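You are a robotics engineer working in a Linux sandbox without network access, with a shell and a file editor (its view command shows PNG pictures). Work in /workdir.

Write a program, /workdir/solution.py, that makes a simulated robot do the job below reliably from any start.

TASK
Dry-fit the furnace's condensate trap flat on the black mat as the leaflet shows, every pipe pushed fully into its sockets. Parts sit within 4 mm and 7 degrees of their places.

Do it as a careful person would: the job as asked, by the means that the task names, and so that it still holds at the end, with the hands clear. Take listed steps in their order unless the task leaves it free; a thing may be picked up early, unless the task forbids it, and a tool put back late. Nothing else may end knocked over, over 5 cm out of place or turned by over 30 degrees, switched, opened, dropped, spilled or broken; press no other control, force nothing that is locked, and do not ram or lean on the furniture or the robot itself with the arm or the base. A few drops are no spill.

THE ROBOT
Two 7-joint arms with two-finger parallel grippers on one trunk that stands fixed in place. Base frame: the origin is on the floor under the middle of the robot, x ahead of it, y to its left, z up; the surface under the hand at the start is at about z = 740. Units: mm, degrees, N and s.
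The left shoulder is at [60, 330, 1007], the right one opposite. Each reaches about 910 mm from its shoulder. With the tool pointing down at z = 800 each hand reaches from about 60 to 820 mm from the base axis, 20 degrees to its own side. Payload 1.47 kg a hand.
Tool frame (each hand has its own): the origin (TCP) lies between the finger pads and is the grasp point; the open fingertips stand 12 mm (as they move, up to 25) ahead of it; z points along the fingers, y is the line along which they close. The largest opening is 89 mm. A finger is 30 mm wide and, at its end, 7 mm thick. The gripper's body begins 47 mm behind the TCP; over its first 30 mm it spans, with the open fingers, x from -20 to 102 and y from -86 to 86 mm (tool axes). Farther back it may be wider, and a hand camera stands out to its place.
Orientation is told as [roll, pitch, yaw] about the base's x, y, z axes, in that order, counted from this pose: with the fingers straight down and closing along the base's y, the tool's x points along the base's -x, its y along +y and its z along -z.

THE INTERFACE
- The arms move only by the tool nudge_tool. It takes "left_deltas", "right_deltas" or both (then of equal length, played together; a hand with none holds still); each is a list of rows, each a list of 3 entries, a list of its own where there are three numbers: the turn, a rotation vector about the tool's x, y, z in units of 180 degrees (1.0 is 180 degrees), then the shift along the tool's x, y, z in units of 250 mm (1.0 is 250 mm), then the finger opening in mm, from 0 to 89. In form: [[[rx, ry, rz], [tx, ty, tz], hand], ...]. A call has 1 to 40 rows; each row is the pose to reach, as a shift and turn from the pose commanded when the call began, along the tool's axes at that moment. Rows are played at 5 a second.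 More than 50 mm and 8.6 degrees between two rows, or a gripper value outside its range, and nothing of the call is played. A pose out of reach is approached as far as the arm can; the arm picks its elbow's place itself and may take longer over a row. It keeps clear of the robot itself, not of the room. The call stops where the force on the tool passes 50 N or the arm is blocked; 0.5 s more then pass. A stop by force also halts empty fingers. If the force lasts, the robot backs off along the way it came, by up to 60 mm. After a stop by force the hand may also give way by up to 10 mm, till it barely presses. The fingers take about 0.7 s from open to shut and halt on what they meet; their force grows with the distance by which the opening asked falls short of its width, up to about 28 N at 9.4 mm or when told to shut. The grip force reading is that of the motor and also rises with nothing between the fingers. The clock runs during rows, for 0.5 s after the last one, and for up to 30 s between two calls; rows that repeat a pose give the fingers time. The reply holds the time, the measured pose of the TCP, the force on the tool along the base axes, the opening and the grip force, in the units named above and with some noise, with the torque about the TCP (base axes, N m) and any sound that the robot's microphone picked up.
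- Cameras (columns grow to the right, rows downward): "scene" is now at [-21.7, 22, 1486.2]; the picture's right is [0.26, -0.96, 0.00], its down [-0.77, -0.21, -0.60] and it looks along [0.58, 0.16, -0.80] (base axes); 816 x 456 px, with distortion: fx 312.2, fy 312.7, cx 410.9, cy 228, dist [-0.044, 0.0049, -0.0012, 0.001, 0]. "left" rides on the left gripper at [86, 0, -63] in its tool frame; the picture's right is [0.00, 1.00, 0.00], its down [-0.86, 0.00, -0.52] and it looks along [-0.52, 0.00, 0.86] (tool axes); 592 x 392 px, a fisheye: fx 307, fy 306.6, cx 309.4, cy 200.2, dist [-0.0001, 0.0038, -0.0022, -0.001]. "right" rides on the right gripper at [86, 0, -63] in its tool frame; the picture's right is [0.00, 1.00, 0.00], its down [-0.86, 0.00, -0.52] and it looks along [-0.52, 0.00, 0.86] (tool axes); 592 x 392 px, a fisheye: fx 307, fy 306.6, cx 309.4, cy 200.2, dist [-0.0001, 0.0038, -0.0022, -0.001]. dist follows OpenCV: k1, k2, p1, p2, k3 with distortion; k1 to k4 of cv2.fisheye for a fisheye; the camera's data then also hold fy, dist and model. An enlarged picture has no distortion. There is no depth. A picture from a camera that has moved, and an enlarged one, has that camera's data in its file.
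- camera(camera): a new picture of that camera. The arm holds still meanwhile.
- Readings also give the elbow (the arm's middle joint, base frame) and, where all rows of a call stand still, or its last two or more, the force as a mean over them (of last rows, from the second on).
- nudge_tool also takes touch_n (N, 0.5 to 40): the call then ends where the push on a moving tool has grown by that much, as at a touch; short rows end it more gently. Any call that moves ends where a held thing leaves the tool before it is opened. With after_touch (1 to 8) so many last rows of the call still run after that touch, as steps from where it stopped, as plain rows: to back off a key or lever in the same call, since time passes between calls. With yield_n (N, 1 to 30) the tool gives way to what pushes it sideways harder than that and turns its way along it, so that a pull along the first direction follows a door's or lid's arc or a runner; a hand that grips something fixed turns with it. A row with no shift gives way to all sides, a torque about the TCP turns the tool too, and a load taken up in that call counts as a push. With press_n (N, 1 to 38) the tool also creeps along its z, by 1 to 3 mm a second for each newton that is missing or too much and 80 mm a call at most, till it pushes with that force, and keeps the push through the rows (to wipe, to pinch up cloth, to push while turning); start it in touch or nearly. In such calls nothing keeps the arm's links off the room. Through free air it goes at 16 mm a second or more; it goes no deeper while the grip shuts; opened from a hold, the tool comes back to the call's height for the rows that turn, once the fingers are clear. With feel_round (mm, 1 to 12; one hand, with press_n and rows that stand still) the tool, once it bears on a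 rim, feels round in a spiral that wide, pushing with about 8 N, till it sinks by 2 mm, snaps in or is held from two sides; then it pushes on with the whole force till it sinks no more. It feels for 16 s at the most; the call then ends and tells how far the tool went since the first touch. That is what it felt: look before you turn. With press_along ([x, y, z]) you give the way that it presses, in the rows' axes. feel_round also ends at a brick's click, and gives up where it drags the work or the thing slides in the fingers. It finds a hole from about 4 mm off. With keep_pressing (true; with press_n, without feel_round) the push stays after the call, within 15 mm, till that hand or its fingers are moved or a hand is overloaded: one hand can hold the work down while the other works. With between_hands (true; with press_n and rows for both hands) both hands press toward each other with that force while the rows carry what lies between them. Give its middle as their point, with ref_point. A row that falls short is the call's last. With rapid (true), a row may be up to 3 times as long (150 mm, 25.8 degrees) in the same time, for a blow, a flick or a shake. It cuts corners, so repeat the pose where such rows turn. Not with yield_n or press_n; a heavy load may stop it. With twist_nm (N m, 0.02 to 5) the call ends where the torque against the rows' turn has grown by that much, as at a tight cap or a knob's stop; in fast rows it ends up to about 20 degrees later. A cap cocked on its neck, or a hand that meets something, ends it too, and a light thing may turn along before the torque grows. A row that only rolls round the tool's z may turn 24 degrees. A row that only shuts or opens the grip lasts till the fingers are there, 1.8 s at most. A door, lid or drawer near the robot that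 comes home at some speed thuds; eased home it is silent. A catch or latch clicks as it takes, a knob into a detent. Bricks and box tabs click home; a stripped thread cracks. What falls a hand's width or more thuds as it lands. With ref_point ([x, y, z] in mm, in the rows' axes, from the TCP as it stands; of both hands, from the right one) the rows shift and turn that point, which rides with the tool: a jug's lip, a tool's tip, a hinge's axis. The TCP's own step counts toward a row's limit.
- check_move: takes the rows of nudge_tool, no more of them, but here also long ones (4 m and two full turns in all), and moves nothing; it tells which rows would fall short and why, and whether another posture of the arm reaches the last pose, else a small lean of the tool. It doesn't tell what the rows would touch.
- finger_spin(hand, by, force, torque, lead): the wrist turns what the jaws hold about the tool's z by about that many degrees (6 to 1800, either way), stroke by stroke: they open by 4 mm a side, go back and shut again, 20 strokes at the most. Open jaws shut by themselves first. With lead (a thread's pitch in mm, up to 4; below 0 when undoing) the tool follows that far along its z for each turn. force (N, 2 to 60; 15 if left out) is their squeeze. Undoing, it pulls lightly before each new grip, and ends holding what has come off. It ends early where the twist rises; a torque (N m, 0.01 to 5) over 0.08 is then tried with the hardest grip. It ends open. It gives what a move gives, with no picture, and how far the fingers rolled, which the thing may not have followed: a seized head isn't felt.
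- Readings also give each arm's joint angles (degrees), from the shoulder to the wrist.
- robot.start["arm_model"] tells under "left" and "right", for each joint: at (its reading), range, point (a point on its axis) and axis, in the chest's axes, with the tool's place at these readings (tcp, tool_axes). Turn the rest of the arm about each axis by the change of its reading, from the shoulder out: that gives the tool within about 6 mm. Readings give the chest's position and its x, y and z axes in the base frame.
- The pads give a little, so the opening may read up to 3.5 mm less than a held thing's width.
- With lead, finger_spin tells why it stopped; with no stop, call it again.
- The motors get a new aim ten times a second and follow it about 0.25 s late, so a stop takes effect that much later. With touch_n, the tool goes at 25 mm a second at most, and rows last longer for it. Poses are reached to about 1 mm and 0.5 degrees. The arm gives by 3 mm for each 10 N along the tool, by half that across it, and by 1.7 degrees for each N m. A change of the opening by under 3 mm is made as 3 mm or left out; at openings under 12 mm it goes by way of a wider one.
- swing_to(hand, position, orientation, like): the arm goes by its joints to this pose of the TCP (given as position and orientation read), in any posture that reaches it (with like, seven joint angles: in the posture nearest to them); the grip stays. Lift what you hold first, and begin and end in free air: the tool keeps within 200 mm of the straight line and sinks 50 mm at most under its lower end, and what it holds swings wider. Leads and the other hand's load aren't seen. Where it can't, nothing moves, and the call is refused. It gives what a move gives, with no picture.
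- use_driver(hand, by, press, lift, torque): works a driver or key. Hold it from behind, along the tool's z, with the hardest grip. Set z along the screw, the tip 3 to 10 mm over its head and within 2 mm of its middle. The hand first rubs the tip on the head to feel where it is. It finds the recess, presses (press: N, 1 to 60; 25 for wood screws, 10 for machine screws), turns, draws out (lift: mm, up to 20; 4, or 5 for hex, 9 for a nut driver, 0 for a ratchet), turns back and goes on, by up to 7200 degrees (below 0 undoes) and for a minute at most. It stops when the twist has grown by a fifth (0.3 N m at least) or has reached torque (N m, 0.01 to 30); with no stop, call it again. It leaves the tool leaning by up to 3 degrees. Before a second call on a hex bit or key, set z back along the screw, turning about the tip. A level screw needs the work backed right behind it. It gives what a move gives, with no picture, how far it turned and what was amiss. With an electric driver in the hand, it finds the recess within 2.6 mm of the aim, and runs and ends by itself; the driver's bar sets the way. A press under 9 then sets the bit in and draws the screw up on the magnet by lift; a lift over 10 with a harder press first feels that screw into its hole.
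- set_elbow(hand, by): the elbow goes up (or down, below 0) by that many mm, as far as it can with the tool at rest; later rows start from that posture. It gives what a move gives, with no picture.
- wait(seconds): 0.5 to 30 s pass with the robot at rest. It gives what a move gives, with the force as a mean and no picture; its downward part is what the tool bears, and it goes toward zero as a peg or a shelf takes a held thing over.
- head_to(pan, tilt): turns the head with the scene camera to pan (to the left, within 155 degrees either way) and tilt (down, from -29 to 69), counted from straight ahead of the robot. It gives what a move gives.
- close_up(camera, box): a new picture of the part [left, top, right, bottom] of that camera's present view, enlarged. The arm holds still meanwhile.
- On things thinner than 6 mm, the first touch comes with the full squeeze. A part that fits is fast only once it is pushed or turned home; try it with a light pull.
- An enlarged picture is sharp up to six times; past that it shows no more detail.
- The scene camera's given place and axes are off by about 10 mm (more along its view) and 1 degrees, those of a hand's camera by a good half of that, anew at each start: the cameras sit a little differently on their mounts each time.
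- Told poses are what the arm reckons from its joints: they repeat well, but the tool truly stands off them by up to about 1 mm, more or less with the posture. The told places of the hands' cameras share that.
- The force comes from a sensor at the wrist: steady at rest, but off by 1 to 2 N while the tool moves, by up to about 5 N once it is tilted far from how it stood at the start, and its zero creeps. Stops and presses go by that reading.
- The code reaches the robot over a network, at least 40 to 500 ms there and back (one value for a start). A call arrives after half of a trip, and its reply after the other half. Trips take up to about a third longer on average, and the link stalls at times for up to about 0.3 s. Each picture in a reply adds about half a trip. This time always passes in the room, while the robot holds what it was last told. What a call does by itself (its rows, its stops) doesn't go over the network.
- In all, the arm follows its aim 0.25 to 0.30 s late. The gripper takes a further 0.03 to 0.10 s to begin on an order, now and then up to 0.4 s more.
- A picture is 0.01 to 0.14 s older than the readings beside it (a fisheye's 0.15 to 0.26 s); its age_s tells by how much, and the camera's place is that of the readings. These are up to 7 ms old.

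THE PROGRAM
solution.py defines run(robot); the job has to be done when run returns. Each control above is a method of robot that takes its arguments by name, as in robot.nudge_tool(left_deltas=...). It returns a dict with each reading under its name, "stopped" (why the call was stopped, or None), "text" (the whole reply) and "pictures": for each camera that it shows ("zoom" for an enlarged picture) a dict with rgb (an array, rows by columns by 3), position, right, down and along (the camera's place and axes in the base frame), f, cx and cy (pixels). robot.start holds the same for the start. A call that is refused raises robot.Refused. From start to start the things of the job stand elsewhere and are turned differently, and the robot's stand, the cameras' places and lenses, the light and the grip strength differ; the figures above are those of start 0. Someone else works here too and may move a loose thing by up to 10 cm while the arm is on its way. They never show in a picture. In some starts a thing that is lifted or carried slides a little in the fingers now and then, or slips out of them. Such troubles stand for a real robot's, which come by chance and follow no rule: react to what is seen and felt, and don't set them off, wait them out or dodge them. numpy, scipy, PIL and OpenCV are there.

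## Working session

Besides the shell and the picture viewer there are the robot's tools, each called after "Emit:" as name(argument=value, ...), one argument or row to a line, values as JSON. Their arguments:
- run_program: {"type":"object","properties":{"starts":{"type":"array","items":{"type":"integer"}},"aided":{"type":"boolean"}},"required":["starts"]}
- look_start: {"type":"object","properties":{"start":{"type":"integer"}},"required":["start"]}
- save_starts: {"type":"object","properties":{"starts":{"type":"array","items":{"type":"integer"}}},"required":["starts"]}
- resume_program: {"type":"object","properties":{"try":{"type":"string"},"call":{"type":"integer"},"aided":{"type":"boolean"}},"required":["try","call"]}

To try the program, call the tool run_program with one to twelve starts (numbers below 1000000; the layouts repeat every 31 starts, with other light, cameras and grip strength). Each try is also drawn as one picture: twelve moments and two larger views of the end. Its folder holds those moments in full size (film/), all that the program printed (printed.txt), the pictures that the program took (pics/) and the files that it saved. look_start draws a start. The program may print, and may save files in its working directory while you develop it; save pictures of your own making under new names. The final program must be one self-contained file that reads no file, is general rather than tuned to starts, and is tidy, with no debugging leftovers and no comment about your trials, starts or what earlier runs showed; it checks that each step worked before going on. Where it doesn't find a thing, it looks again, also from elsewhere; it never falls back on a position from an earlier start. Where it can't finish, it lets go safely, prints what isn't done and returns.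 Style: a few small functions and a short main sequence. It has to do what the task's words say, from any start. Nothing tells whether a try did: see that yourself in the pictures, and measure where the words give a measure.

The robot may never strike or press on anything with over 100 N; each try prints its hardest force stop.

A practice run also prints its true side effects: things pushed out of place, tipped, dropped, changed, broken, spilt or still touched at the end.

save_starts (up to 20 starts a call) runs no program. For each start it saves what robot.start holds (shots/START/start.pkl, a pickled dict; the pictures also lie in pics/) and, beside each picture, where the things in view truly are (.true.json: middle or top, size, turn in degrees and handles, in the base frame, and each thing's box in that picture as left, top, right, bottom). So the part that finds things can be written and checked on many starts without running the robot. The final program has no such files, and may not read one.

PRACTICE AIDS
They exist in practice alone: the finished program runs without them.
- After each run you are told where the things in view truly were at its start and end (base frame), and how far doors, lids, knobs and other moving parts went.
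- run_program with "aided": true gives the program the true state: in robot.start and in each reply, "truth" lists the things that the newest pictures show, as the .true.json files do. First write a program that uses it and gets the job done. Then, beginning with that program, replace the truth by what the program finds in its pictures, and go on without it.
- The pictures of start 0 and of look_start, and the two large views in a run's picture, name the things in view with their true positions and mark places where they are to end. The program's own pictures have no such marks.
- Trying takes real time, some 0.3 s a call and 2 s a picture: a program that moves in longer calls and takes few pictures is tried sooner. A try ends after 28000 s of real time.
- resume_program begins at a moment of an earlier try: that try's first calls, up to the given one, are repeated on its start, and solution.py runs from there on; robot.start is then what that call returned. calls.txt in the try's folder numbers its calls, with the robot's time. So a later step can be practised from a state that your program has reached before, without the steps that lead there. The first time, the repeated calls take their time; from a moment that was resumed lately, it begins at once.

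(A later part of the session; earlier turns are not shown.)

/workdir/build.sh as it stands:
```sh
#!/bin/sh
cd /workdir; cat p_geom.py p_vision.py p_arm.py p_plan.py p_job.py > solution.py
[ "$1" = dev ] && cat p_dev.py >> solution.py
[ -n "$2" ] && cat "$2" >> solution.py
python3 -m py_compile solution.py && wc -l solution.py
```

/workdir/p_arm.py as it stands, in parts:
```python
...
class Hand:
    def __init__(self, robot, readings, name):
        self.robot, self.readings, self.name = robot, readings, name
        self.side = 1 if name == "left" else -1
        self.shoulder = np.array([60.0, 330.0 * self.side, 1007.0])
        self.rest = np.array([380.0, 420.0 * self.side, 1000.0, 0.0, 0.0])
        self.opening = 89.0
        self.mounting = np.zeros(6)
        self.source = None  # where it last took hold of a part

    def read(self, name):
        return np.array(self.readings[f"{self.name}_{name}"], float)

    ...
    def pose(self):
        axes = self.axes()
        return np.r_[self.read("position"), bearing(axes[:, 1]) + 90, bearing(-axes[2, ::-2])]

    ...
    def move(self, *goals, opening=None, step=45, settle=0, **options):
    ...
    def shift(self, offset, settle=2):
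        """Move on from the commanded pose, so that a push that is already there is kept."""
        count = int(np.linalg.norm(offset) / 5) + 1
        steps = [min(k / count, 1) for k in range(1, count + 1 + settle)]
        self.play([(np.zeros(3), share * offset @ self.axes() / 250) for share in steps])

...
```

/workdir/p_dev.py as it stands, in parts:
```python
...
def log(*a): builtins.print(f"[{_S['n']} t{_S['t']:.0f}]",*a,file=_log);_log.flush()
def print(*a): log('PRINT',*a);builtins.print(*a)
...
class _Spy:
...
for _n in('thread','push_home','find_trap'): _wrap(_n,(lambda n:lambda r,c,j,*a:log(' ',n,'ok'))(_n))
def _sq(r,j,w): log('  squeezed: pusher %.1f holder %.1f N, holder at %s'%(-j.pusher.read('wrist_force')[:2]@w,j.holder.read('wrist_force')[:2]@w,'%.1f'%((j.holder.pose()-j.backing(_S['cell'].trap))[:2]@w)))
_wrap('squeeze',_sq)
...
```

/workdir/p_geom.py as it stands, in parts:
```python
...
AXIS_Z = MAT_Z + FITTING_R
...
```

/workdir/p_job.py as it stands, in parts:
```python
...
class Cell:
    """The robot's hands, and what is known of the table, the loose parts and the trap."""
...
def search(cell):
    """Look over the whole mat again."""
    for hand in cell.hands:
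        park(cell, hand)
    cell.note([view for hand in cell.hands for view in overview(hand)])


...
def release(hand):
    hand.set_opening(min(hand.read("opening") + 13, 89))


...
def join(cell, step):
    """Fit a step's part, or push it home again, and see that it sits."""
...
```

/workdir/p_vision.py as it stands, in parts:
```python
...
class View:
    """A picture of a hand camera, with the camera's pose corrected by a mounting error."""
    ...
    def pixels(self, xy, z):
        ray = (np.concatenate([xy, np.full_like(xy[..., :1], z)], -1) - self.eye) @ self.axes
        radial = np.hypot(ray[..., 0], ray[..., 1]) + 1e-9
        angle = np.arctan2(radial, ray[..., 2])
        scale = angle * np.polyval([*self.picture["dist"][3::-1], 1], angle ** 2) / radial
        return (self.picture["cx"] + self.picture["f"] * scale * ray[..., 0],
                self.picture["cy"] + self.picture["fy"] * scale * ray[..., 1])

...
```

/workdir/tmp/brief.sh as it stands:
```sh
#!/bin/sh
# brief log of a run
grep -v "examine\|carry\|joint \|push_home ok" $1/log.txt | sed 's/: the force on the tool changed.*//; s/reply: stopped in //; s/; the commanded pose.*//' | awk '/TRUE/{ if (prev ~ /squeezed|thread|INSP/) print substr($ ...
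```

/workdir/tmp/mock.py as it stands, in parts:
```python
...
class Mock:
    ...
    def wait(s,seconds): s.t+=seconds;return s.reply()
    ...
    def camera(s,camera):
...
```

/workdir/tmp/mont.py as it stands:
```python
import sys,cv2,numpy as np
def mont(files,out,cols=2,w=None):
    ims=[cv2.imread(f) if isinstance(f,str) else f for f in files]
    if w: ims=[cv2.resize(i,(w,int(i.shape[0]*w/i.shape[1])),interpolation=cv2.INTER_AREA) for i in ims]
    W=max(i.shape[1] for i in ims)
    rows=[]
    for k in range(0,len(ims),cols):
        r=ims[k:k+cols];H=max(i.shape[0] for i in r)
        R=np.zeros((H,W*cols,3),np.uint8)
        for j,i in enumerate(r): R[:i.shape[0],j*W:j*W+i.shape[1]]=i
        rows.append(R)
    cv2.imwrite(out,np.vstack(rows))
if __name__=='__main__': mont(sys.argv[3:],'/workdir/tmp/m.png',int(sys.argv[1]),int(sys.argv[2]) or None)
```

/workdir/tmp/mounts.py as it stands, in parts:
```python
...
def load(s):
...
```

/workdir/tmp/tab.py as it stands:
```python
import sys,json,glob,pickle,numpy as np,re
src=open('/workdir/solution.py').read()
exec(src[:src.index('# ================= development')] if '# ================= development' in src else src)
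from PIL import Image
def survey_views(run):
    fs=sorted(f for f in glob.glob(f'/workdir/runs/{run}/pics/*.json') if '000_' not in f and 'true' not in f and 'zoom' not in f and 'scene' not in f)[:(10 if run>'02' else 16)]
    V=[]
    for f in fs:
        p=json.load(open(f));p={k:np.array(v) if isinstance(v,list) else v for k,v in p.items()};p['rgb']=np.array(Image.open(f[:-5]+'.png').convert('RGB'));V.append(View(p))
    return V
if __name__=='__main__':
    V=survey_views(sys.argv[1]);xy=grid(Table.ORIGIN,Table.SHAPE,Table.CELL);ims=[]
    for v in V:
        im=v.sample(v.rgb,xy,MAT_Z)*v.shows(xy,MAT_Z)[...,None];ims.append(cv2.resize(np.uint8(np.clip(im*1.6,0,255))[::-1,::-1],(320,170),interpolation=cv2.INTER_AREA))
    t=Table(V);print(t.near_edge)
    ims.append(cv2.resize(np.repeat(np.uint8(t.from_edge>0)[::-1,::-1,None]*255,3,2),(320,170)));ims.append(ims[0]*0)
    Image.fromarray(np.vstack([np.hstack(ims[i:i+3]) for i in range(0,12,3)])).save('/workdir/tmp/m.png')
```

```bash
cd /workdir && sed -n '130,136p' runs/021_start4/trace.txt | sed 's/ | .*//' | cut -c1-190; grep -n "reply" runs/021_start4/log.txt | head -3 | cut -c1-200;  ls runs/021_start1/pics | grep png | tr '\n' ' ' | cut -c1-900; echo; ls runs/021_start4/pics | grep png | tr '\n' ' '| cut -c1-900; python3 - <<'EOF'
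import pickle
for r,ns in (('021_start4',(129,159,357,428)),('021_start1',(236,))):
    V=pickle.load(open(f'/workdir/runs/{r}/views.pkl','rb'))
    print([v['n'] for v in V])
    for v in V:
        if v['n']>=ns[0]:
            for t in v['truth'] or []:
                if 'elbow' in t['name'] and t['centre'][2]>758: print(v['n'],t);break
EOF
```

```text
130 299.0 r 2 [527.3, -136.5, 812.5] [0.1, 18.8, -172.7] F [-0.3, -0.1, -0.1] M [0.01, -0.03, 0.0] o 63.7 0.1
131 301.4 r 1 [527.3, -136.3, 768.0] [0.1, 18.8, -173.2] F [-0.1, -0.1, 0.1] M [0.01, -0.02, 0.0] o 63.7 0.0
132 302.6 r 2 [527.3, -136.3, 768.2] [0.1, 18.8, -173.2] F [-0.2, -0.2, 0.1] M [0.04, 0.01, 0.01] o 52.1 27.5
133 303.9 r 3 [528.0, -136.1, 814.3] [0.0, 19.2, -173.2] F [0.2, -0.1, 0.2] M [0.02, 0.03, 0.0] o 39.6 0.1
134 306.4 r 9 [379.8, -420.0, 999.6] [-0.2, 0.1, 180.0] F [0.1, 0.0, 0.2] M [-0.01, 0.01, -0.01] o 39.6 0.2
135 swing_to
136 312.8 l 18 [580.0, 370.9, 1031.5] [-0.2, 20.0, -90.1] F [0.1, -0.3, 0.0] M [0.03, 0.05, 0.01] o 88.8 0.1
22:[133 t304]   reply: stopped in row 3 (right hand): the held thing left the tool; the commanded pose is now the measured one
000_left.png 000_right.png 000_scene.png 008_left.png 010_left.png 013_left.png 015_left.png 018_left.png 022_right.png 024_right.png 027_right.png 029_right.png 032_right.png 036_left.png 038_left.png 041_left.png 046_right.png 049_right.png 051_right.png 055_left.png 077_right.png 094_left.png 097_left.png 117_right.png 150_right.png 154_left.png 171_left.png 197_left.png 222_left.png 225_left.png 242_right.png 268_right.png 271_right.png 281_left.png 283_left.png 285_left.png 288_left.png 290_left.png 293_right.png 295_right.png 297_right.png 299_right.png 301_right.png 305_left.png 307_left.png 309_left.png 312_left.png 314_left.png 317_right.png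 319_right.png 321_right.png 323_right.png 325_right.png 329_left.png 331_left.png 333_left.png 335_left.png 337_left.png 340_right.png 342_right.png 344_right.png 347_right.png 349_right.png 352_left.png 354_left.png 356_left.png 359_left.pn

000_left.png 000_right.png 000_scene.png 008_left.png 010_left.png 013_left.png 015_left.png 018_left.png 022_right.png 024_right.png 027_right.png 029_right.png 032_right.png 036_left.png 038_left.png 041_left.png 047_right.png 049_right.png 052_right.png 056_left.png 081_right.png 103_left.png 105_left.png 127_right.png 153_right.png 155_right.png 164_left.png 166_left.png 168_left.png 171_left.png 173_left.png 176_right.png 179_right.png 181_right.png 183_right.png 185_right.png 189_right.png 205_right.png 225_right.png 251_right.png 255_left.png 275_right.png 300_right.png 303_left.png 305_left.png 308_left.png 310_left.png 312_left.png 315_right.png 317_right.png 319_right.png 321_right.png 324_right.png 327_left.png 329_left.png 331_left.png 334_left.png 336_left.png 339_right.png 341_right.png 343_right.png 345_right.png 347_right.png 351_left.png 353_left.png 355_left.png 357_lef
[28, 30, 32, 36, 38, 40, 43, 64, 83, 85, 104, 127, 129, 159, 174, 193, 217, 221, 239, 263, 354, 356, 426, 428]
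159 {'name': 'trap elbow', 'centre': [521.0, -150.0, 761.0], 'size': [53.0, 53.0, 33.0], 'yaw': 59.0, 'tilt': 61, 'foot_top_z': [721.0, 802.0]}
174 {'name': 'trap elbow', 'centre': [521.0, -150.0, 761.0], 'size': [53.0, 53.0, 33.0], 'yaw': 59.0, 'tilt': 61, 'foot_top_z': [721.0, 802.0]}
193 {'name': 'trap elbow', 'centre': [521.0, -150.0, 761.0], 'size': [53.0, 53.0, 33.0], 'yaw': 59.0, 'tilt': 61, 'foot_top_z': [721.0, 802.0]}
217 {'name': 'trap elbow', 'centre': [521.0, -150.0, 761.0], 'size': [53.0, 53.0, 33.0], 'yaw': 59.0, 'tilt': 61, 'foot_top_z': [721.0, 802.0]}
221 {'name': 'trap elbow', 'centre': [521.0, -150.0, 761.0], 'size': [53.0, 53.0, 33.0], 'yaw': 59.0, 'tilt': 61, 'foot_top_z': [721.0, 802.0]}
239 {'name': 'trap elbow', 'centre': [521.0, -150.0, 761.0], 'size': [53.0, 53.0, 33.0], 'yaw': 59.0, 'tilt': 61, 'foot_top_z': [721.0, 802.0]}
263 {'name': 'trap elbow', 'centre': [521.0, -150.0, 761.0], 'size': [53.0, 53.0, 33.0], 'yaw': 59.0, 'tilt': 61, 'foot_top_z': [721.0, 802.0]}
354 {'name': 'trap elbow', 'centre': [521.0, -150.0, 761.0], 'size': [53.0, 53.0, 33.0], 'yaw': 59.0, 'tilt': 61, 'foot_top_z': [721.0, 802.0]}
356 {'name': 'trap elbow', 'centre': [521.0, -150.0, 761.0], 'size': [53.0, 53.0, 33.0], 'yaw': 59.0, 'tilt': 61, 'foot_top_z': [721.0, 802.0]}
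426 {'name': 'trap elbow', 'centre': [521.0, -150.0, 761.0], 'size': [53.0, 53.0, 33.0], 'yaw': 59.0, 'tilt': 61, 'foot_top_z': [721.0, 802.0]}
428 {'name': 'trap elbow', 'centre': [521.0, -150.0, 761.0], 'size': [53.0, 53.0, 33.0], 'yaw': 59.0, 'tilt': 61, 'foot_top_z': [721.0, 802.0]}
[28, 30, 32, 36, 38, 40, 43, 61, 76, 78, 96, 125, 128, 144, 168, 191, 193, 209, 234, 236]
```

```bash
cd /workdir && python3 - <<'EOF'
import cv2,sys
sys.path.insert(0,'tmp')
from mont import mont
def crop(f,box,s=3):
    im=cv2.imread(f);l,t,r,b=box;return cv2.resize(im[t:b,l:r],None,fx=s,fy=s,interpolation=cv2.INTER_CUBIC)
import pickle,numpy as np
V=pickle.load(open('runs/021_start4/views.pkl','rb'))
v=[v for v in V if v['n']==354][0]
mont(['runs/021_start1/pics/271_right.png','runs/021_start1/pics/293_right.png','runs/021_start1/pics/297_right.png',np.ascontiguousarray(v['picture']['rgb'][:,:,::-1])],'tmp/m.png',2)
EOF
```

```text
(no output)
```

View /workdir/tmp/m.png

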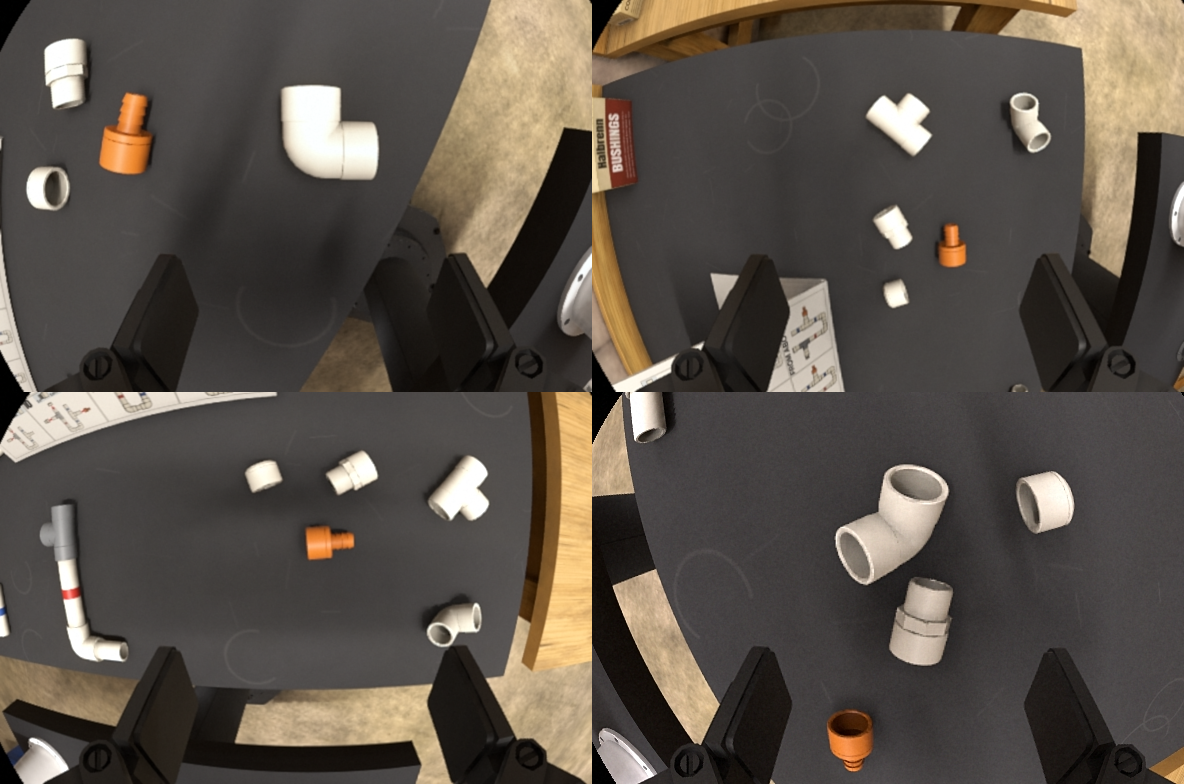

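```bash
cd /workdir && tmp/brief.sh runs/021_start2 45 | grep -v "thread ok$" | sed 's/squeezed: pusher/sq/; s/measure . trap//; s/   */ /g' | cut -c1-140 | head -90
```

```text
[39 t135] survey edge 327.5 14 parts [array([ 1.4, -6.3, -3.7, -0. , -0.1, 0.1]), array([-1.5, 2.9, -1.9, -0.1, 0.1, 0.1])]
[39 t135] STEP 0[57 t183] STEP 1 long pipe[87 t249] sq 2.9 holder 3.4 N, holder at -1.7
[95 t264] [550.6 45.4 -1.3] | 0:-0.0,0.0,0.0 1:-0.2,-1.2,0.9
[95 t264] TRUE worst 0.4 G-frame 1.1 fra
[126 t320] [550.6 46.2 -2.4] | 0:0.0,0.0,0.0 1:-0.0,-2.1,1.8 2:22.2,-6.8,4.5
[126 t320] TRUE worst 4.8 G-frame 9.8 fr
[142 t352] sq 2.8 holder 4.1 N, holder at -1.4
[150 t367] [551.9 46.6 -2.8] | 0:-0.0,-0.0,0.0 1:-0.0,-0.6,0.3 2:1.0,-1.6,1.3
[150 t367] TRUE worst 0.6 G-frame 1.1 fr
[150 t367] STEP 3 short pipe[187 t448] sq 3.0 holder 5.0 N, holder at -2.7
[195 t462] [552.1 46.9 -2.4] | 1:-0.1,-0.3,-0.1 2:0.1,-0.0,0.0 3:1.1,0.1,-0.1
[195 t462] TRUE worst 0.7 G-frame 1.2 fr
[195 t462] STEP 4 elbow[217 t505] row 6 (right hand)
[217 t505] TROUBLE in thread what the right hand holds has caught
[221 t515] SEARCH ()
[243 t566] found 9 loose 5 laid
[266 t623] [552. 47.5 -1.3] | 1:-0.2,-0.0,0.0 2:0.2,-0.0,0.2 3:0.0,0.1,0.1 4:20.4,1.0,-1.3
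[266 t623] TRUE worst 5.4 G-frame 13.0 f
[279 t651] sq 2.7 holder 4.0 N, holder at -1.3
[287 t665] [553. 47. -1.6] | 1:-0.3,-0.0,0.1 2:0.3,0.0,0.4 3:-0.0,-0.2,0.9 4:0.3,-0.2,-0.2
[287 t665] TRUE worst 0.6 G-frame 5.1 fr
[287 t665] STEP 5 medium pipe[324 t739] sq 2.6 holder 2.1 N, holder at -1.6
[332 t755] [551.6 45.4 -1.8] | 1:-0.4,0.5,-0.0 4:0.4,0.2,-0.1 5:0.4,0.2,0.1
[332 t755] TRUE worst 0.7 G-frame 4.0 fr
[376 t842] [552.6 46.6 -1. ] | 0:0.7,-0.7,-1.8 1:0.7,0.7,-0.8 4:0.4,-1.5,1.0 5:1.5,0.3,-0.9 6:19.9,1.7,-0.8
[376 t842] TRUE worst 6.9 G-frame 13.8 f
[393 t879] sq 3.7 holder 4.8 N, holder at -3.2
[401 t896] [552.6 46.2 -1.4] | 0:0.3,-0.3,-1.2 1:0.3,0.6,-0.6 4:0.6,-0.6,0.7 5:0.6,-0.1,-0.1 6:1.3,-0.1,-0.3
[401 t896] TRUE worst 0.7 G-frame 5.6 fr
[401 t896] STEP 7 short pipe[435 t968] sq 2.7 holder 4.9 N, holder at -1.0
[443 t982] [552.8 48.6 -0.7] | 5:0.2,-0.1,-0.0 6:0.7,-0.2,-0.1 7:0.4,-0.5,-0.7
[443 t982] TRUE worst 1.0 G-frame 5.1 fr
[443 t982] STEP 8 medium pipe[483 t1063] sq 3.8 holder 5.9 N, holder at -3.1
[491 t1079] [552.9 45.9 -1.2] | 6:0.3,-0.2,-0.1 8:0.4,-0.2,0.1
[491 t1079] TRUE worst 1.5 G-frame 2.3 f
[491 t1079] STEP 9 short pipe[522 t1140] sq 4.4 holder 3.2 N, holder at -1.1
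[530 t1155] [552.8 46.9 -1. ] | 0:0.0,-0.6,0.1 1:0.0,0.2,-0.9 9:2.0,-0.3,0.7
[530 t1155] TRUE worst 2.0 G-frame 2.8 f
[543 t1182] sq 3.8 holder 3.8 N, holder at -1.0
[551 t1196] [551.9 47.4 -0.9] | 0:0.4,-0.6,-0.7 1:0.4,0.2,-0.7 9:-0.1,0.2,-0.3
[551 t1196] TRUE worst 1.7 G-frame 2.9 f
[551 t1196] STEP 10 short pipe[583 t1262] sq 3.6 holder 3.9 N, holder at -1.9
[591 t1279] [552.2 46.8 -0.7] | 0:0.1,-0.1,0.0 10:0.5,0.1,0.4
[591 t1279] TRUE worst 1.9 G-frame 2.1 f
[629 t1356] [552.8 49.8 0.2] | 0:0.0,-0.1,-0.3 9:-0.1,0.0,-0.4 11:19.8,0.3,-0.4
[629 t1356] TRUE worst 8.6 G-frame 7.7 f
[646 t1390] sq 3.5 holder 2.2 N, holder at -1.5
[654 t1404] [552.2 50. 0.3] | 0:0.2,-0.1,-0.1 9:-0.1,0.1,-0.4(s0.00) 11:-0.0,0.2,-0.1
[654 t1404] TRUE worst 4.4 G-frame 5.2 f
[701 t1490] [551.8 48.6 -0.3] | 0:-1.0,0.5,0.8 10:1.0,-1.3,1.4 12:22.8,-2.3,1.9
[701 t1490] TRUE worst 2.5 G-frame 6.2 f
[722 t1533] sq 5.1 holder 7.8 N, holder at -2.6
[730 t1549] [551.8 48.8 -0.4] | 0:-0.7,0.7,0.3 10:0.7,-1.2,1.4(s0.00) 12:0.6,-1.0,0.0
[730 t1549] TRUE worst 3.1 G-frame 5.2 f
[768 t1624] [554.5 46.2 -1.3] | 6:0.0,0.2,0.1 7:0.2,-0.0,-0.9 13:31.6,0.1,-0.5(s0.66)
[768 t1624] TRUE worst 11.9 G-frame 14.6
[789 t1660] [557.5 41.6 -2.7] | 6:0.0,0.5,1.0 7:0.5,-0.8,0.9 8:-1.5,0.1,-0.2 13:27.7,-1.8,0.9(s0.68)
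[789 t1660] TRUE worst 10.9 G-frame 14.4
[813 t1700] [559.7 40.1 -3.2] | 6:-0.1,0.5,1.0 7:0.5,-0.9,1.6 13:31.6,-1.2,1.7(s0.62)
[813 t1700] TRUE worst 14.3 G-frame 18.3
[820 t1713] row 4 (right hand)
[820 t1713] TROUBLE in thread what the right hand holds has caught
[824 t1722] SEARCH ()
[846 t1772] found 0 loose 14 laid
[867 t1820] [559.1 42.9 -2.7] | 6:0.1,0.2,0.7 7:0.2,-1.0,1.4 13:32.9,-2.2,1.1(s0.66)
[867 t1820] TRUE worst 13.9 G-frame 17.3
[891 t1860] [559.6 41.4 -2.7] | 6:0.2,0.5,0.8 7:0.5,-0.9,1.3 13:29.4,-2.7,1.8(s0.68)
[891 t1860] TRUE worst 11.7 G-frame 15.3
[913 t1897] [559.4 44.3 -2.3] | 6:0.2,0.3,0.9 7:0.3,-1.0,0.8 13:33.5,-1.9,0.7(s0.70)
[913 t1897] TRUE worst 6.5 G-frame 8.3 f
[934 t1934] [556.7 46.8 -0.9] | 6:0.5,0.4,0.6 7:0.4,-0.9,-0.5 13:32.0,-0.0,-0.5(s0.68)
[934 t1934] TRUE worst 11.0 G-frame 13.3
[934 t1934] TROUBLE in join the barb does not go fully home
[935 t1938] SEARCH ()
[957 t1988] found 0 loose 14 laid
[981 t2040] [557.8 47.2 -0.9] | 6:0.7,0.2,0.4 7:0.2,-0.9,-0.6 13:31.8,0.0,-0.4(s0.65)
[981 t2040] TRUE worst 11.2 G-frame 13.4
[1002 t2077] [559.6 45.1 -1.2] | 6:0.3,0.7,1.0 7:0.7,-1.0,0.5 13:29.6,-0.2,0.0(s0.65)
[1002 t2077] TRUE worst 11.0 G-frame 13.
[1022 t2111] [562.1 43.1 -2. ] | 6:0.1,0.9,0.8 7:0.9,-1.0,1.3 13:30.3,-2.2,2.1(s0.66)
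[1022 t2111] TRUE worst 12.3 G-frame 15.
[1045 t2149] [563.1 43.4 -2. ] | 6:-0.2,1.0,1.4 7:1.0,-1.1,1.5 13:30.4,-1.6,1.5(s0.70)
[1045 t2149] TRUE worst 12.8 G-frame 16.
[1045 t2149] TROUBLE in join the barb does not go fully home
[1046 t2154] SEARCH ()
[1068 t2204] found 0 loose 14 laid
[1097 t2261] [562.9 44.7 -1.6] | 6:-0.1,1.0,1.4 7:1.0,-1.2,1.0 13:33.2,-2.1,2.1(s0.64)
[1097 t2261] TRUE worst 13.8 G-frame 17.
[1121 t2302] [563.9 44.2 -1.7] | 6:-0.0,1.1,1.5 7:1.1,-1.1,0.8 13:33.8,-1.6,1.1(s0.71)
[1121 t2302] TRUE worst 9.0 G-frame 11.6
```

```bash
cd /workdir && cat > tmp/hist.py <<'EOF'
"""table of true 'out' (or aside/spin) per step over time: hist.py RUN [0|1|2]"""
import sys,re
k=int(sys.argv[2]) if len(sys.argv)>2 else 0
step=None;ev=''
for l in open(f'/workdir/runs/{sys.argv[1]}/log.txt'):
    m=re.search(r'STEP (\d+)',l)
    if m: step=m.group(1);ev='stage'
    if 'thread ok' in l: ev='thread'
    if 'push_home ok' in l: ev='push'
    if 'TROUBLE' in l or 'INSPECT' in l: print(l.strip()[:100])
    if 'TRUE' in l and '|' in l:
        d={int(a):b.split(',')[k] for a,b in re.findall(r' (\d+):([-\d.]+,[-\d.]+,[-\d]+)',l.split('|')[1])}
        w=re.search(r'worst ([\d.]+) G-frame ([\d.]+)',l)
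        print('%-6s%2s %-6s'%(l.split()[0],step,ev),' '.join('%4.0f'%float(d[i]) if i in d else '    ' for i in range(14)),'|',*(w.groups() if w else ()))
EOF
python3 tmp/hist.py 021_start5
```

```text
[110   1 stage    -0   30                                                             | 0.0 0.0
[139   1 push     -0    0                                                             | 0.5 1.0
[161   2 stage    -0    0   26                                                        | 0.5 1.0
[180   2 thread   -0   12   23                                                        | 0.0 0.0
[200   2 push     -0   -0    0                                                        | 0.5 0.8
[218   3 stage    -0   -0    0   30                                                   | 0.5 0.8
[224 t498] TROUBLE in push_home the right hand did not get a grip
[251 t572] TROUBLE in measure the short pipe was not where it had been
[290   3 stage    -0   -0    0   30                                                   | 0.5 0.8
[317   3 push     -1   -1    1    2                                                   | 2.4 2.0
[331   4 stage    -1   -1    1    2   30                                              | 2.4 2.0
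[352   4 thread   -2   -1    0    4   16                                              | 4.8 11.3
[379   4 push     -1    0    0    0    0                                              | 0.7 3.7
[397   5 stage    -1    0    0    0    0   29                                         | 0.7 3.7
[426   5 push     -1    0    0    0    1    0                                         | 1.4 4.1
[445   6 stage    -1    0    0    0    1    0   28                                    | 1.4 4.1
[462   6 thread    1    2    2   -2    0    5   16                                    | 5.3 11.1
[484   6 push      0    0    1   -0    0    1    1                                    | 1.4 4.5
[518   7 stage     0    0    1   -0    0    1    1   31                               | 1.4 4.5
[548   7 push      0    0    1    0    0   -0    1    1                               | 1.3 4.5
[567   8 stage     0    0    1    0    0   -0    1    1   27                          | 1.3 4.5
[594   8 push      1    1    1   -0    1   -0    1    6    1                          | 6.5 8.9
[612   9 stage     1    1    1   -0    1   -0    1    6    1   31                     | 6.5 8.9
[638   9 push     -0    1    1   -1    0    0    1    7    1    1                     | 6.8 7.0
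[652  10 stage    -0    1    1   -1    0    0    1    7    1    1   30                | 6.8 7.0
[680  10 push      0    0    1   -1   -1   -0    0    7    1    2    1                | 6.7 7.0
[700  11 stage     0    0    1   -1   -1   -0    0    7    1    2    1                | 6.7 7.0
[724  11 thread   -0    0    0   -0   -0   -1   -0    8    0   10    2   41           | 9.9 10.0
[751  11 push      1    2    1   -1   -0   -0    0    7    1    1    4   23           | 7.2 9.2
[771  12 stage     1    2    1   -1   -0   -0    0    7    1    1    4   23   32      | 7.2 9.2
[792  12 thread   -1    2    3   -0    0   -1   -0    6    0    2    9   13   21      | 8.7 8.1
[819  12 push      1    0    0   -1   -0   -0    1    6    1    0   -0   24   -0      | 6.2 7.2
[837  13 stage     1    0    0   -1   -0   -0    1    6    1    0   -0   24   -0      | 6.2 7.2
[855  13 thread    1    0    1   -1   -1    1    1   10    2    1   -0   24   -0      | 9.6 11.1
[876  13 push      1    0    0   -0   -0    0   -0    1    2   -0   -0   24   -0   24 | 2.2 3.4
[879  13 push      1    0    0   -0   -0    0   -0    1    2   -0   -0   24   -0   24 | 2.2 3.4
[879 t1781] INSPECT crooked False
```

```bash
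cd /workdir && sed -n '/STEP 13/,+8p' runs/021_start2/log.txt | head -9 | cut -c1-180; cat > tmp/show.py <<'EOF'
"""show.py RUN n[:x,y[,half]] ... : logged views (crop round a base-frame point)"""
import sys,pickle
sys.path.insert(0,'/workdir/tmp')
from tab import *
from mont import mont
V={v['n']:v for v in pickle.load(open(f'/workdir/runs/{sys.argv[1]}/views.pkl','rb'))}
ims=[]
for a in sys.argv[2:]:
    n,*c=a.split(':');v=V[min(V,key=lambda k:abs(k-int(n)))];im=np.ascontiguousarray(v['picture']['rgb'][:,:,::-1])
    if c:
        c=list(map(float,c[0].split(',')));h=int(c[2]) if len(c)>2 else 100
        col,row=View(v['picture'],v['mounting']).pixels(np.array(c[:2]),AXIS_Z)
        im=cv2.resize(cv2.getRectSubPix(im,(2*h,2*h),(float(col),float(row))),(400,400),interpolation=cv2.INTER_CUBIC)
    cv2.putText(im,str(v['n']),(4,16),0,.6,(0,255,0),1);ims.append(im)
mont(ims,'/workdir/tmp/m.png',3 if ims[0].shape[1]==400 else 2)
EOF
python3 tmp/show.py 021_start2 733:583,-387,70 748:513,-130 768:513,-130
```

```text
[730 t1549] STEP 13 barb
[730 t1549]  joint r (180, 16, 0, 9)
[733 t1560]  examine r barb [ 576.7 -376.5  303.9] s1.00 err[ 0.4  0.6 -0.1] z757.0 tilt90
[733 t1560]  carry r barb w 33 [ 576.7 -376.5  767.   483.9    0. ] -> [ 510.5 -144.9  767.    89.6    0. ]
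[747 t1589]   measure r trap [553.8  47.3  -1. ] | 6:0.1,0.2,-0.1 7:0.2,0.2,-0.9 13:29.4,-1.2,0.6
[747 t1589]      TRUE worst 3.1 G-frame 5.2 frame err [ 1.3 -1.1 -0.6] | 0:-0.5,1.9,0 1:-0.5,1.0,0z756 2:-0.8,0.2,0 3:0.5,-0.8,-2z756 4:-0.1,0.9,-2 5:-0.9,1.1,-1z756 6:-0.7,2.0,-1 
[765 t1621]   thread ok
[768 t1624]   measure r trap [554.5  46.2  -1.3] | 6:0.0,0.2,0.1 7:0.2,-0.0,-0.9 13:31.6,0.1,-0.5(s0.66)
[768 t1624]      TRUE worst 11.9 G-frame 14.6 frame err [ 1.8 -1.3 -0.9] | 0:-0.3,2.8,0 1:-0.3,1.9,0z756 2:-0.6,1.0,0 3:-0.3,-0.7,-2z756 4:-1.0,1.1,-2 5:-0.0,0.2,-1z756 6:0.2,1.1,-
```

View /workdir/tmp/m.png

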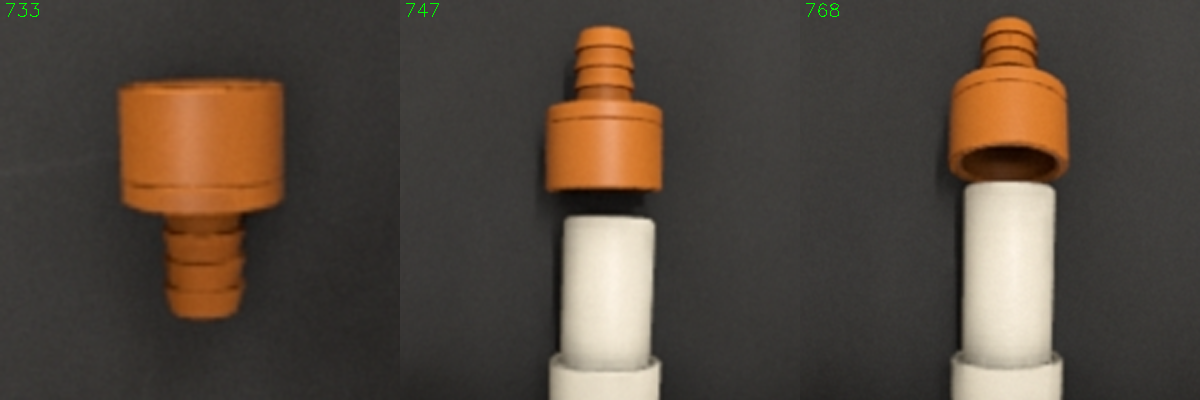

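```bash
cd /workdir && awk '$1>=208 && $1<=218' runs/021_start2/trace.txt | sed 's/ | .*//' | cut -c1-150; grep "^\[21[0-9] " runs/021_start2/log.txt | cut -c1-250; echo; awk '$1>=218 && $1<=225' runs/021_start5/trace.txt | sed 's/ | .*//' | cut -c1-150;  sed -n '/^\[224 /,/^\[290 /p' runs/021_start5/log.txt | cut -c1-170
```

```text
208 489.1 r 2 [393.2, -67.0, 765.2] [-0.4, -0.2, 87.5] F [0.4, 0.2, 0.0] M [-0.03, 0.05, 0.02] o 65.6 0.2
209 490.6 r 2 [393.6, -65.7, 809.7] [0.1, 0.2, 87.9] F [0.4, 0.3, -0.2] M [-0.03, 0.06, 0.02] o 65.6 0.1
210 493.1 r 8 [387.7, 36.3, 855.1] [0.1, 15.0, 87.5] F [-0.1, -0.5, -0.1] M [0.06, -0.03, 0.03] o 88.4 0.1
211 camera
212 495.9 r 5 [384.6, -37.3, 815.3] [0.0, -15.9, 87.6] F [0.4, 1.1, -0.1] M [-0.18, 0.07, 0.04] o 45.2 0.1
213 498.6 r 2 [385.9, -38.1, 770.4] [0.1, -16.3, 87.1] F [0.8, 1.0, -0.3] M [-0.15, 0.13, 0.06] o 45.2 0.0
214 500.0 r 3 [385.9, -38.2, 770.6] [0.0, -16.3, 87.1] F [0.8, 0.9, -0.3] M [-0.14, 0.11, 0.06] o 45.2 0.0
215 501.5 r 3 [385.2, -37.8, 770.5] [0.0, -15.8, 87.0] F [0.8, 1.1, -0.1] M [-0.17, 0.12, 0.06] o 45.2 0.0
216 502.9 r 2 [385.1, -37.9, 770.4] [0.1, -15.8, 87.0] F [0.6, 0.9, -0.2] M [-0.14, 0.11, 0.05] o 32.8 27.8
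217 504.9 r 8 [385.2, -32.6, 770.6] [-0.4, -16.0, 87.6] F [0.7, 0.9, 0.0] M [-0.09, 0.13, 0.05] o 32.8 28.2
218 506.4 r 2 [385.5, -32.4, 769.5] [-0.4, -16.0, 87.5] F [0.9, 1.0, -0.2] M [-0.15, 0.13, 0.06] o 46.0 0.1
[211 t493]   measure r trap [552.   47.1  -2.3] | 1:-0.0,-0.6,-0.4 2:0.0,-0.0,-0.1 3:0.0,0.0,-0.3 4:29.8,-0.6,-0.4
[211 t493]      TRUE worst 0.7 G-frame 1.2 frame err [ 0.3  1.  -0.1] | 0:0.1,0.2,0 1:-0.2,-0.3,-1z756 2:0.1,0.7,-1 3:0.6,0.0,-1z756 4:28.8,0.2,-1
[217 t505]   reply: stopped in row 6 (right hand): the force on the tool changed by as much as was asked; the commanded pose now lies on the row's line, as far along as the tool got
[217 t505] TROUBLE in thread what the right hand holds has caught

218 camera
219 489.8 r 5 [355.0, -47.2, 815.2] [0.0, -16.0, 90.0] F [0.0, 0.5, -0.5] M [-0.06, 0.0, 0.01] o 38.3 0.1
220 492.3 r 1 [356.7, -47.2, 770.9] [0.0, -15.9, 90.0] F [0.2, 0.0, 0.4] M [-0.02, 0.02, 0.02] o 38.3 0.0
221 493.6 r 3 [356.7, -46.9, 771.0] [0.0, -15.9, 90.0] F [0.3, 0.0, 0.4] M [-0.02, 0.04, 0.03] o 38.3 0.0
222 495.0 r 3 [356.7, -46.9, 771.0] [0.0, -15.9, 90.0] F [0.3, 0.0, 0.3] M [-0.01, 0.04, 0.02] o 38.3 0.0
223 496.3 r 3 [355.6, -47.1, 771.0] [0.0, -15.9, 90.0] F [0.2, 0.1, 0.2] M [-0.01, 0.01, 0.02] o 38.3 0.1
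224 497.6 r 2 [355.6, -47.1, 771.0] [0.0, -15.9, 90.0] F [0.1, 0.1, 0.2] M [-0.02, 0.01, 0.02] o 13.5 0.0
225 498.8 r 2 [355.7, -47.7, 811.7] [-0.1, -15.9, 90.0] F [0.1, -0.5, 0.2] M [0.06, 0.0, 0.01] o 13.2 0.0
[224 t498] TROUBLE in push_home the right hand did not get a grip
[226 t502] SEARCH ()
[249 t551]  found 11 loose 4 laid
[249 t551] STEP 3 short pipe
[249 t551]  joint r (180, 16, 0, 9)
[251 t572] TROUBLE in measure the short pipe was not where it had been
[252 t576] SEARCH ()
[274 t624]  found 11 loose 3 laid
[274 t624] STEP 3 short pipe
[274 t624]  joint r (180, 16, 0, 9)
[276 t643]  examine r short pipe [ 321.5 -114.1   63.9] s1.00 err[ 0.5 -0.1 -0.1] z753.0 tilt90
[276 t643]  carry r short pipe w 26 [ 321.5 -114.1  767.5   63.9    0. ] -> [355.5 -29.8 767.5  90.1   0. ]
[290 t670]   measure r trap [518.9  47.5   0. ] | 1:-0.4,-0.4,0.2 2:0.4,-0.0,-0.3 3:30.8,-0.1,-0.3
```

```bash
cd /workdir && cat > tmp/x1.py <<'EOF'
def run(robot):
    robot=_Spy(robot)
    cell=Cell(robot);L,R=cell.hands;L.opening=14;R.opening=0
    def see(tag):
        for cam in('left','scene'):
            T=robot.camera(camera=cam)['truth']
            s=' '.join('%s%s/%s'%(t['name'].split()[0][:2],[int(c) for c in t['centre']],t['tilt']) for t in T if np.hypot(t['centre'][0]-540,t['centre'][1]-20)<130 and t['name'][0] in 'sgw')
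            if cam=='left' or tag in('start','end'): builtins.print(tag,cam[0],L.pose(),L.read('wrist_force'),s)
    see('start')
    P=lambda x:np.array([x,41.9+(636.1-x)*0.03,771.3,-1.7,0])
    L.move(P(636.1),settle=2);see('lift')
    for x in(631,626,622,618,614,609.4):
        L.move(P(x),step=1.5,settle=1);see('x%d'%x)
    for k in range(2): R.shift(np.array([2.,0,0]));see('squeeze')
    R.shift(np.array([-12.,0,0]));see('back')
    release(L);see('release')
    robot.wait(seconds=20);see('end')
EOF
./build.sh dev tmp/x1.py
```

```text
1378 solution.py
```

Emit:
resume_program(
  try="021_start0",
  call=586,
  aided=true,
)

```text
start 0: the program ran to its end; ended at 1318 s after 38 calls; force stops 0; side effects: none; picture: runs/022_start0/film.png
truly, at the start (base frame, mm): grey trap tee middle [636.0, 286.0, 757.0], turned 149.0 degrees; long drain pipe middle [488.0, 540.0, 753.0], turned -74.0 degrees; trap elbow middle [432.0, -38.0, 757.0], turned -34.0 degrees; short drain pipe middle [546.0, 312.0, 753.0], turned -110.0 degrees; trap elbow middle [721.0, -213.0, 757.0], turned 0.0 degrees; medium drain pipe middle [445.0, 324.0, 753.0], turned -71.0 degrees; white trap tee middle [507.0, 176.0, 757.0], turned 109.0 degrees; medium drain pipe middle [408.0, 413.0, 753.0], turned -96.0 degrees; short drain pipe middle [590.0, 421.0, 753.0], turned -113.0 degrees; hose barb middle [406.0, -135.0, 757.0], turned -69.0 degrees; short drain pipe middle [620.0, 515.0, 753.0], turned -74.0 degrees; cleanout cap middle [753.0, -73.0, 757.0], turned -111.0 degrees; short drain pipe middle [717.0, 351.0, 753.0], turned -16.0 degrees; threaded adapter middle [546.0, -125.0, 757.0], turned -66.0 degrees
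truly, at the end (base frame, mm): grey trap tee middle [551.0, 55.0, 757.0], turned 88.0 degrees; long drain pipe middle [469.0, 48.0, 756.0], turned -92.0 degrees; trap elbow middle [397.0, 40.0, 757.0], turned -92.0 degrees; short drain pipe middle [385.0, 2.0, 756.0], turned 177.0 degrees; trap elbow middle [393.0, -35.0, 757.0], turned -2.0 degrees; medium drain pipe middle [446.0, -46.0, 756.0], turned -91.0 degrees; white trap tee middle [508.0, -57.0, 757.0], turned -91.0 degrees; medium drain pipe middle [570.0, -50.0, 755.0], turned -92.0 degrees; short drain pipe middle [552.0, 94.0, 756.0], turned 179.0 degrees; hose barb middle [391.0, -292.0, 757.0], turned -156.0 degrees; short drain pipe middle [599.0, 44.0, 756.0], turned -92.0 degrees; cleanout cap middle [753.0, -73.0, 757.0], turned -111.0 degrees; short drain pipe middle [506.0, -97.0, 755.0], turned 143.0 degrees; threaded adapter middle [654.0, -180.0, 757.0], turned -66.0 degrees; leaflet middle [887.0, 259.0, 873.0], turned -99.0 degrees
start l [639.   41.8 767.6  -1.7  -0.1] [ 0.3  0.7 -0.3] gr[550, 54, 757]/0 wh[507, -57, 757]/0 sh[552, 92, 756]/88 sh[627, 42, 753]/90 sh[506, -97, 755]/93
start s [639.   41.8 767.6  -1.7  -0.1] [ 0.3  0.7 -0.3] gr[550, 54, 757]/0 wh[507, -57, 757]/0 sh[552, 92, 756]/88 sh[627, 42, 753]/90 sh[506, -97, 755]/93
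lift l [636.6  41.8 771.3  -1.7  -0. ] [ 0.4  0.7 -0.8] gr[550, 54, 757]/0 wh[507, -57, 757]/0 sh[552, 92, 756]/88 sh[625, 42, 757]/90 sh[506, -97, 755]/93
x631 l [630.2  41.8 771.5  -1.8  -0.1] [ 0.4  0.7 -0.7] gr[550, 54, 757]/0 wh[507, -57, 757]/0 sh[552, 92, 756]/88 sh[619, 42, 757]/90 sh[506, -97, 755]/93
x626 l [626.6  42.1 771.5  -1.8  -0.1] [ 0.5  0.8 -0.7] gr[550, 54, 757]/0 wh[507, -57, 757]/0 sh[552, 92, 756]/88 sh[615, 43, 757]/90 sh[506, -97, 755]/93
x622 l [622.4  42.5 771.2  -1.3   0.4] [ 0.6  0.6 -0.8] gr[550, 54, 757]/0 wh[507, -57, 757]/0 sh[551, 92, 756]/88 sh[610, 43, 757]/90 sh[506, -97, 755]/93
x618 l [617.2  42.3 771.   -1.7   0.1] [ 0.7  0.9 -0.9] gr[550, 54, 757]/0 wh[507, -57, 757]/0 sh[552, 93, 756]/87 sh[606, 43, 756]/90 sh[506, -97, 755]/93
x614 l [613.6  42.3 771.4  -1.7  -0.1] [ 0.3  0.9 -1.1] gr[550, 54, 757]/0 wh[507, -57, 757]/0 sh[551, 93, 756]/88 sh[602, 43, 757]/90 sh[506, -97, 755]/93
x609 l [610.1  43.7 771.4  -1.7  -0.2] [ 0.5  0.8 -0.8] gr[550, 55, 757]/0 wh[507, -57, 757]/0 sh[551, 94, 756]/88 sh[599, 44, 757]/90 sh[506, -97, 755]/93
squeeze l [610.3  43.7 771.4  -1.7  -0.2] [ 0.9  0.6 -0.8] gr[552, 55, 757]/0 wh[507, -57, 757]/0 sh[552, 94, 756]/87 sh[599, 44, 757]/90 sh[506, -97, 755]/93
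squeeze l [610.8  43.7 771.5  -1.7  -0.3] [ 3.2  0.6 -1. ] gr[552, 55, 757]/0 wh[507, -57, 757]/0 sh[554, 94, 756]/87 sh[599, 44, 757]/90 sh[506, -97, 755]/93
back l [609.8  43.5 771.5  -1.7  -0.1] [ 0.6  0.8 -0.7] gr[551, 55, 757]/0 wh[507, -57, 757]/0 sh[552, 94, 756]/87 sh[598, 44, 757]/90 sh[506, -97, 755]/93
release l [609.9  43.5 771.5  -1.7  -0.2] [ 0.4  0.8 -0.5] gr[551, 55, 757]/0 wh[508, -57, 757]/0 sh[552, 94, 756]/87 sh[599, 44, 756]/92 sh[506, -97, 755]/93
end l [609.9  43.5 771.5  -1.7  -0.2] [ 0.4  0.8 -0.5] gr[551, 55, 757]/0 wh[508, -57, 757]/0 sh[552, 94, 756]/87 sh[599, 44, 756]/92 sh[506, -97, 755]/93
end s [609.9  43.5 771.5  -1.7  -0.2] [ 0.4  0.8 -0.5] gr[551, 55, 757]/0 wh[508, -57, 757]/0 sh[552, 94, 756]/87 sh[599, 44, 756]/92 sh[506, -97, 755]/93
```

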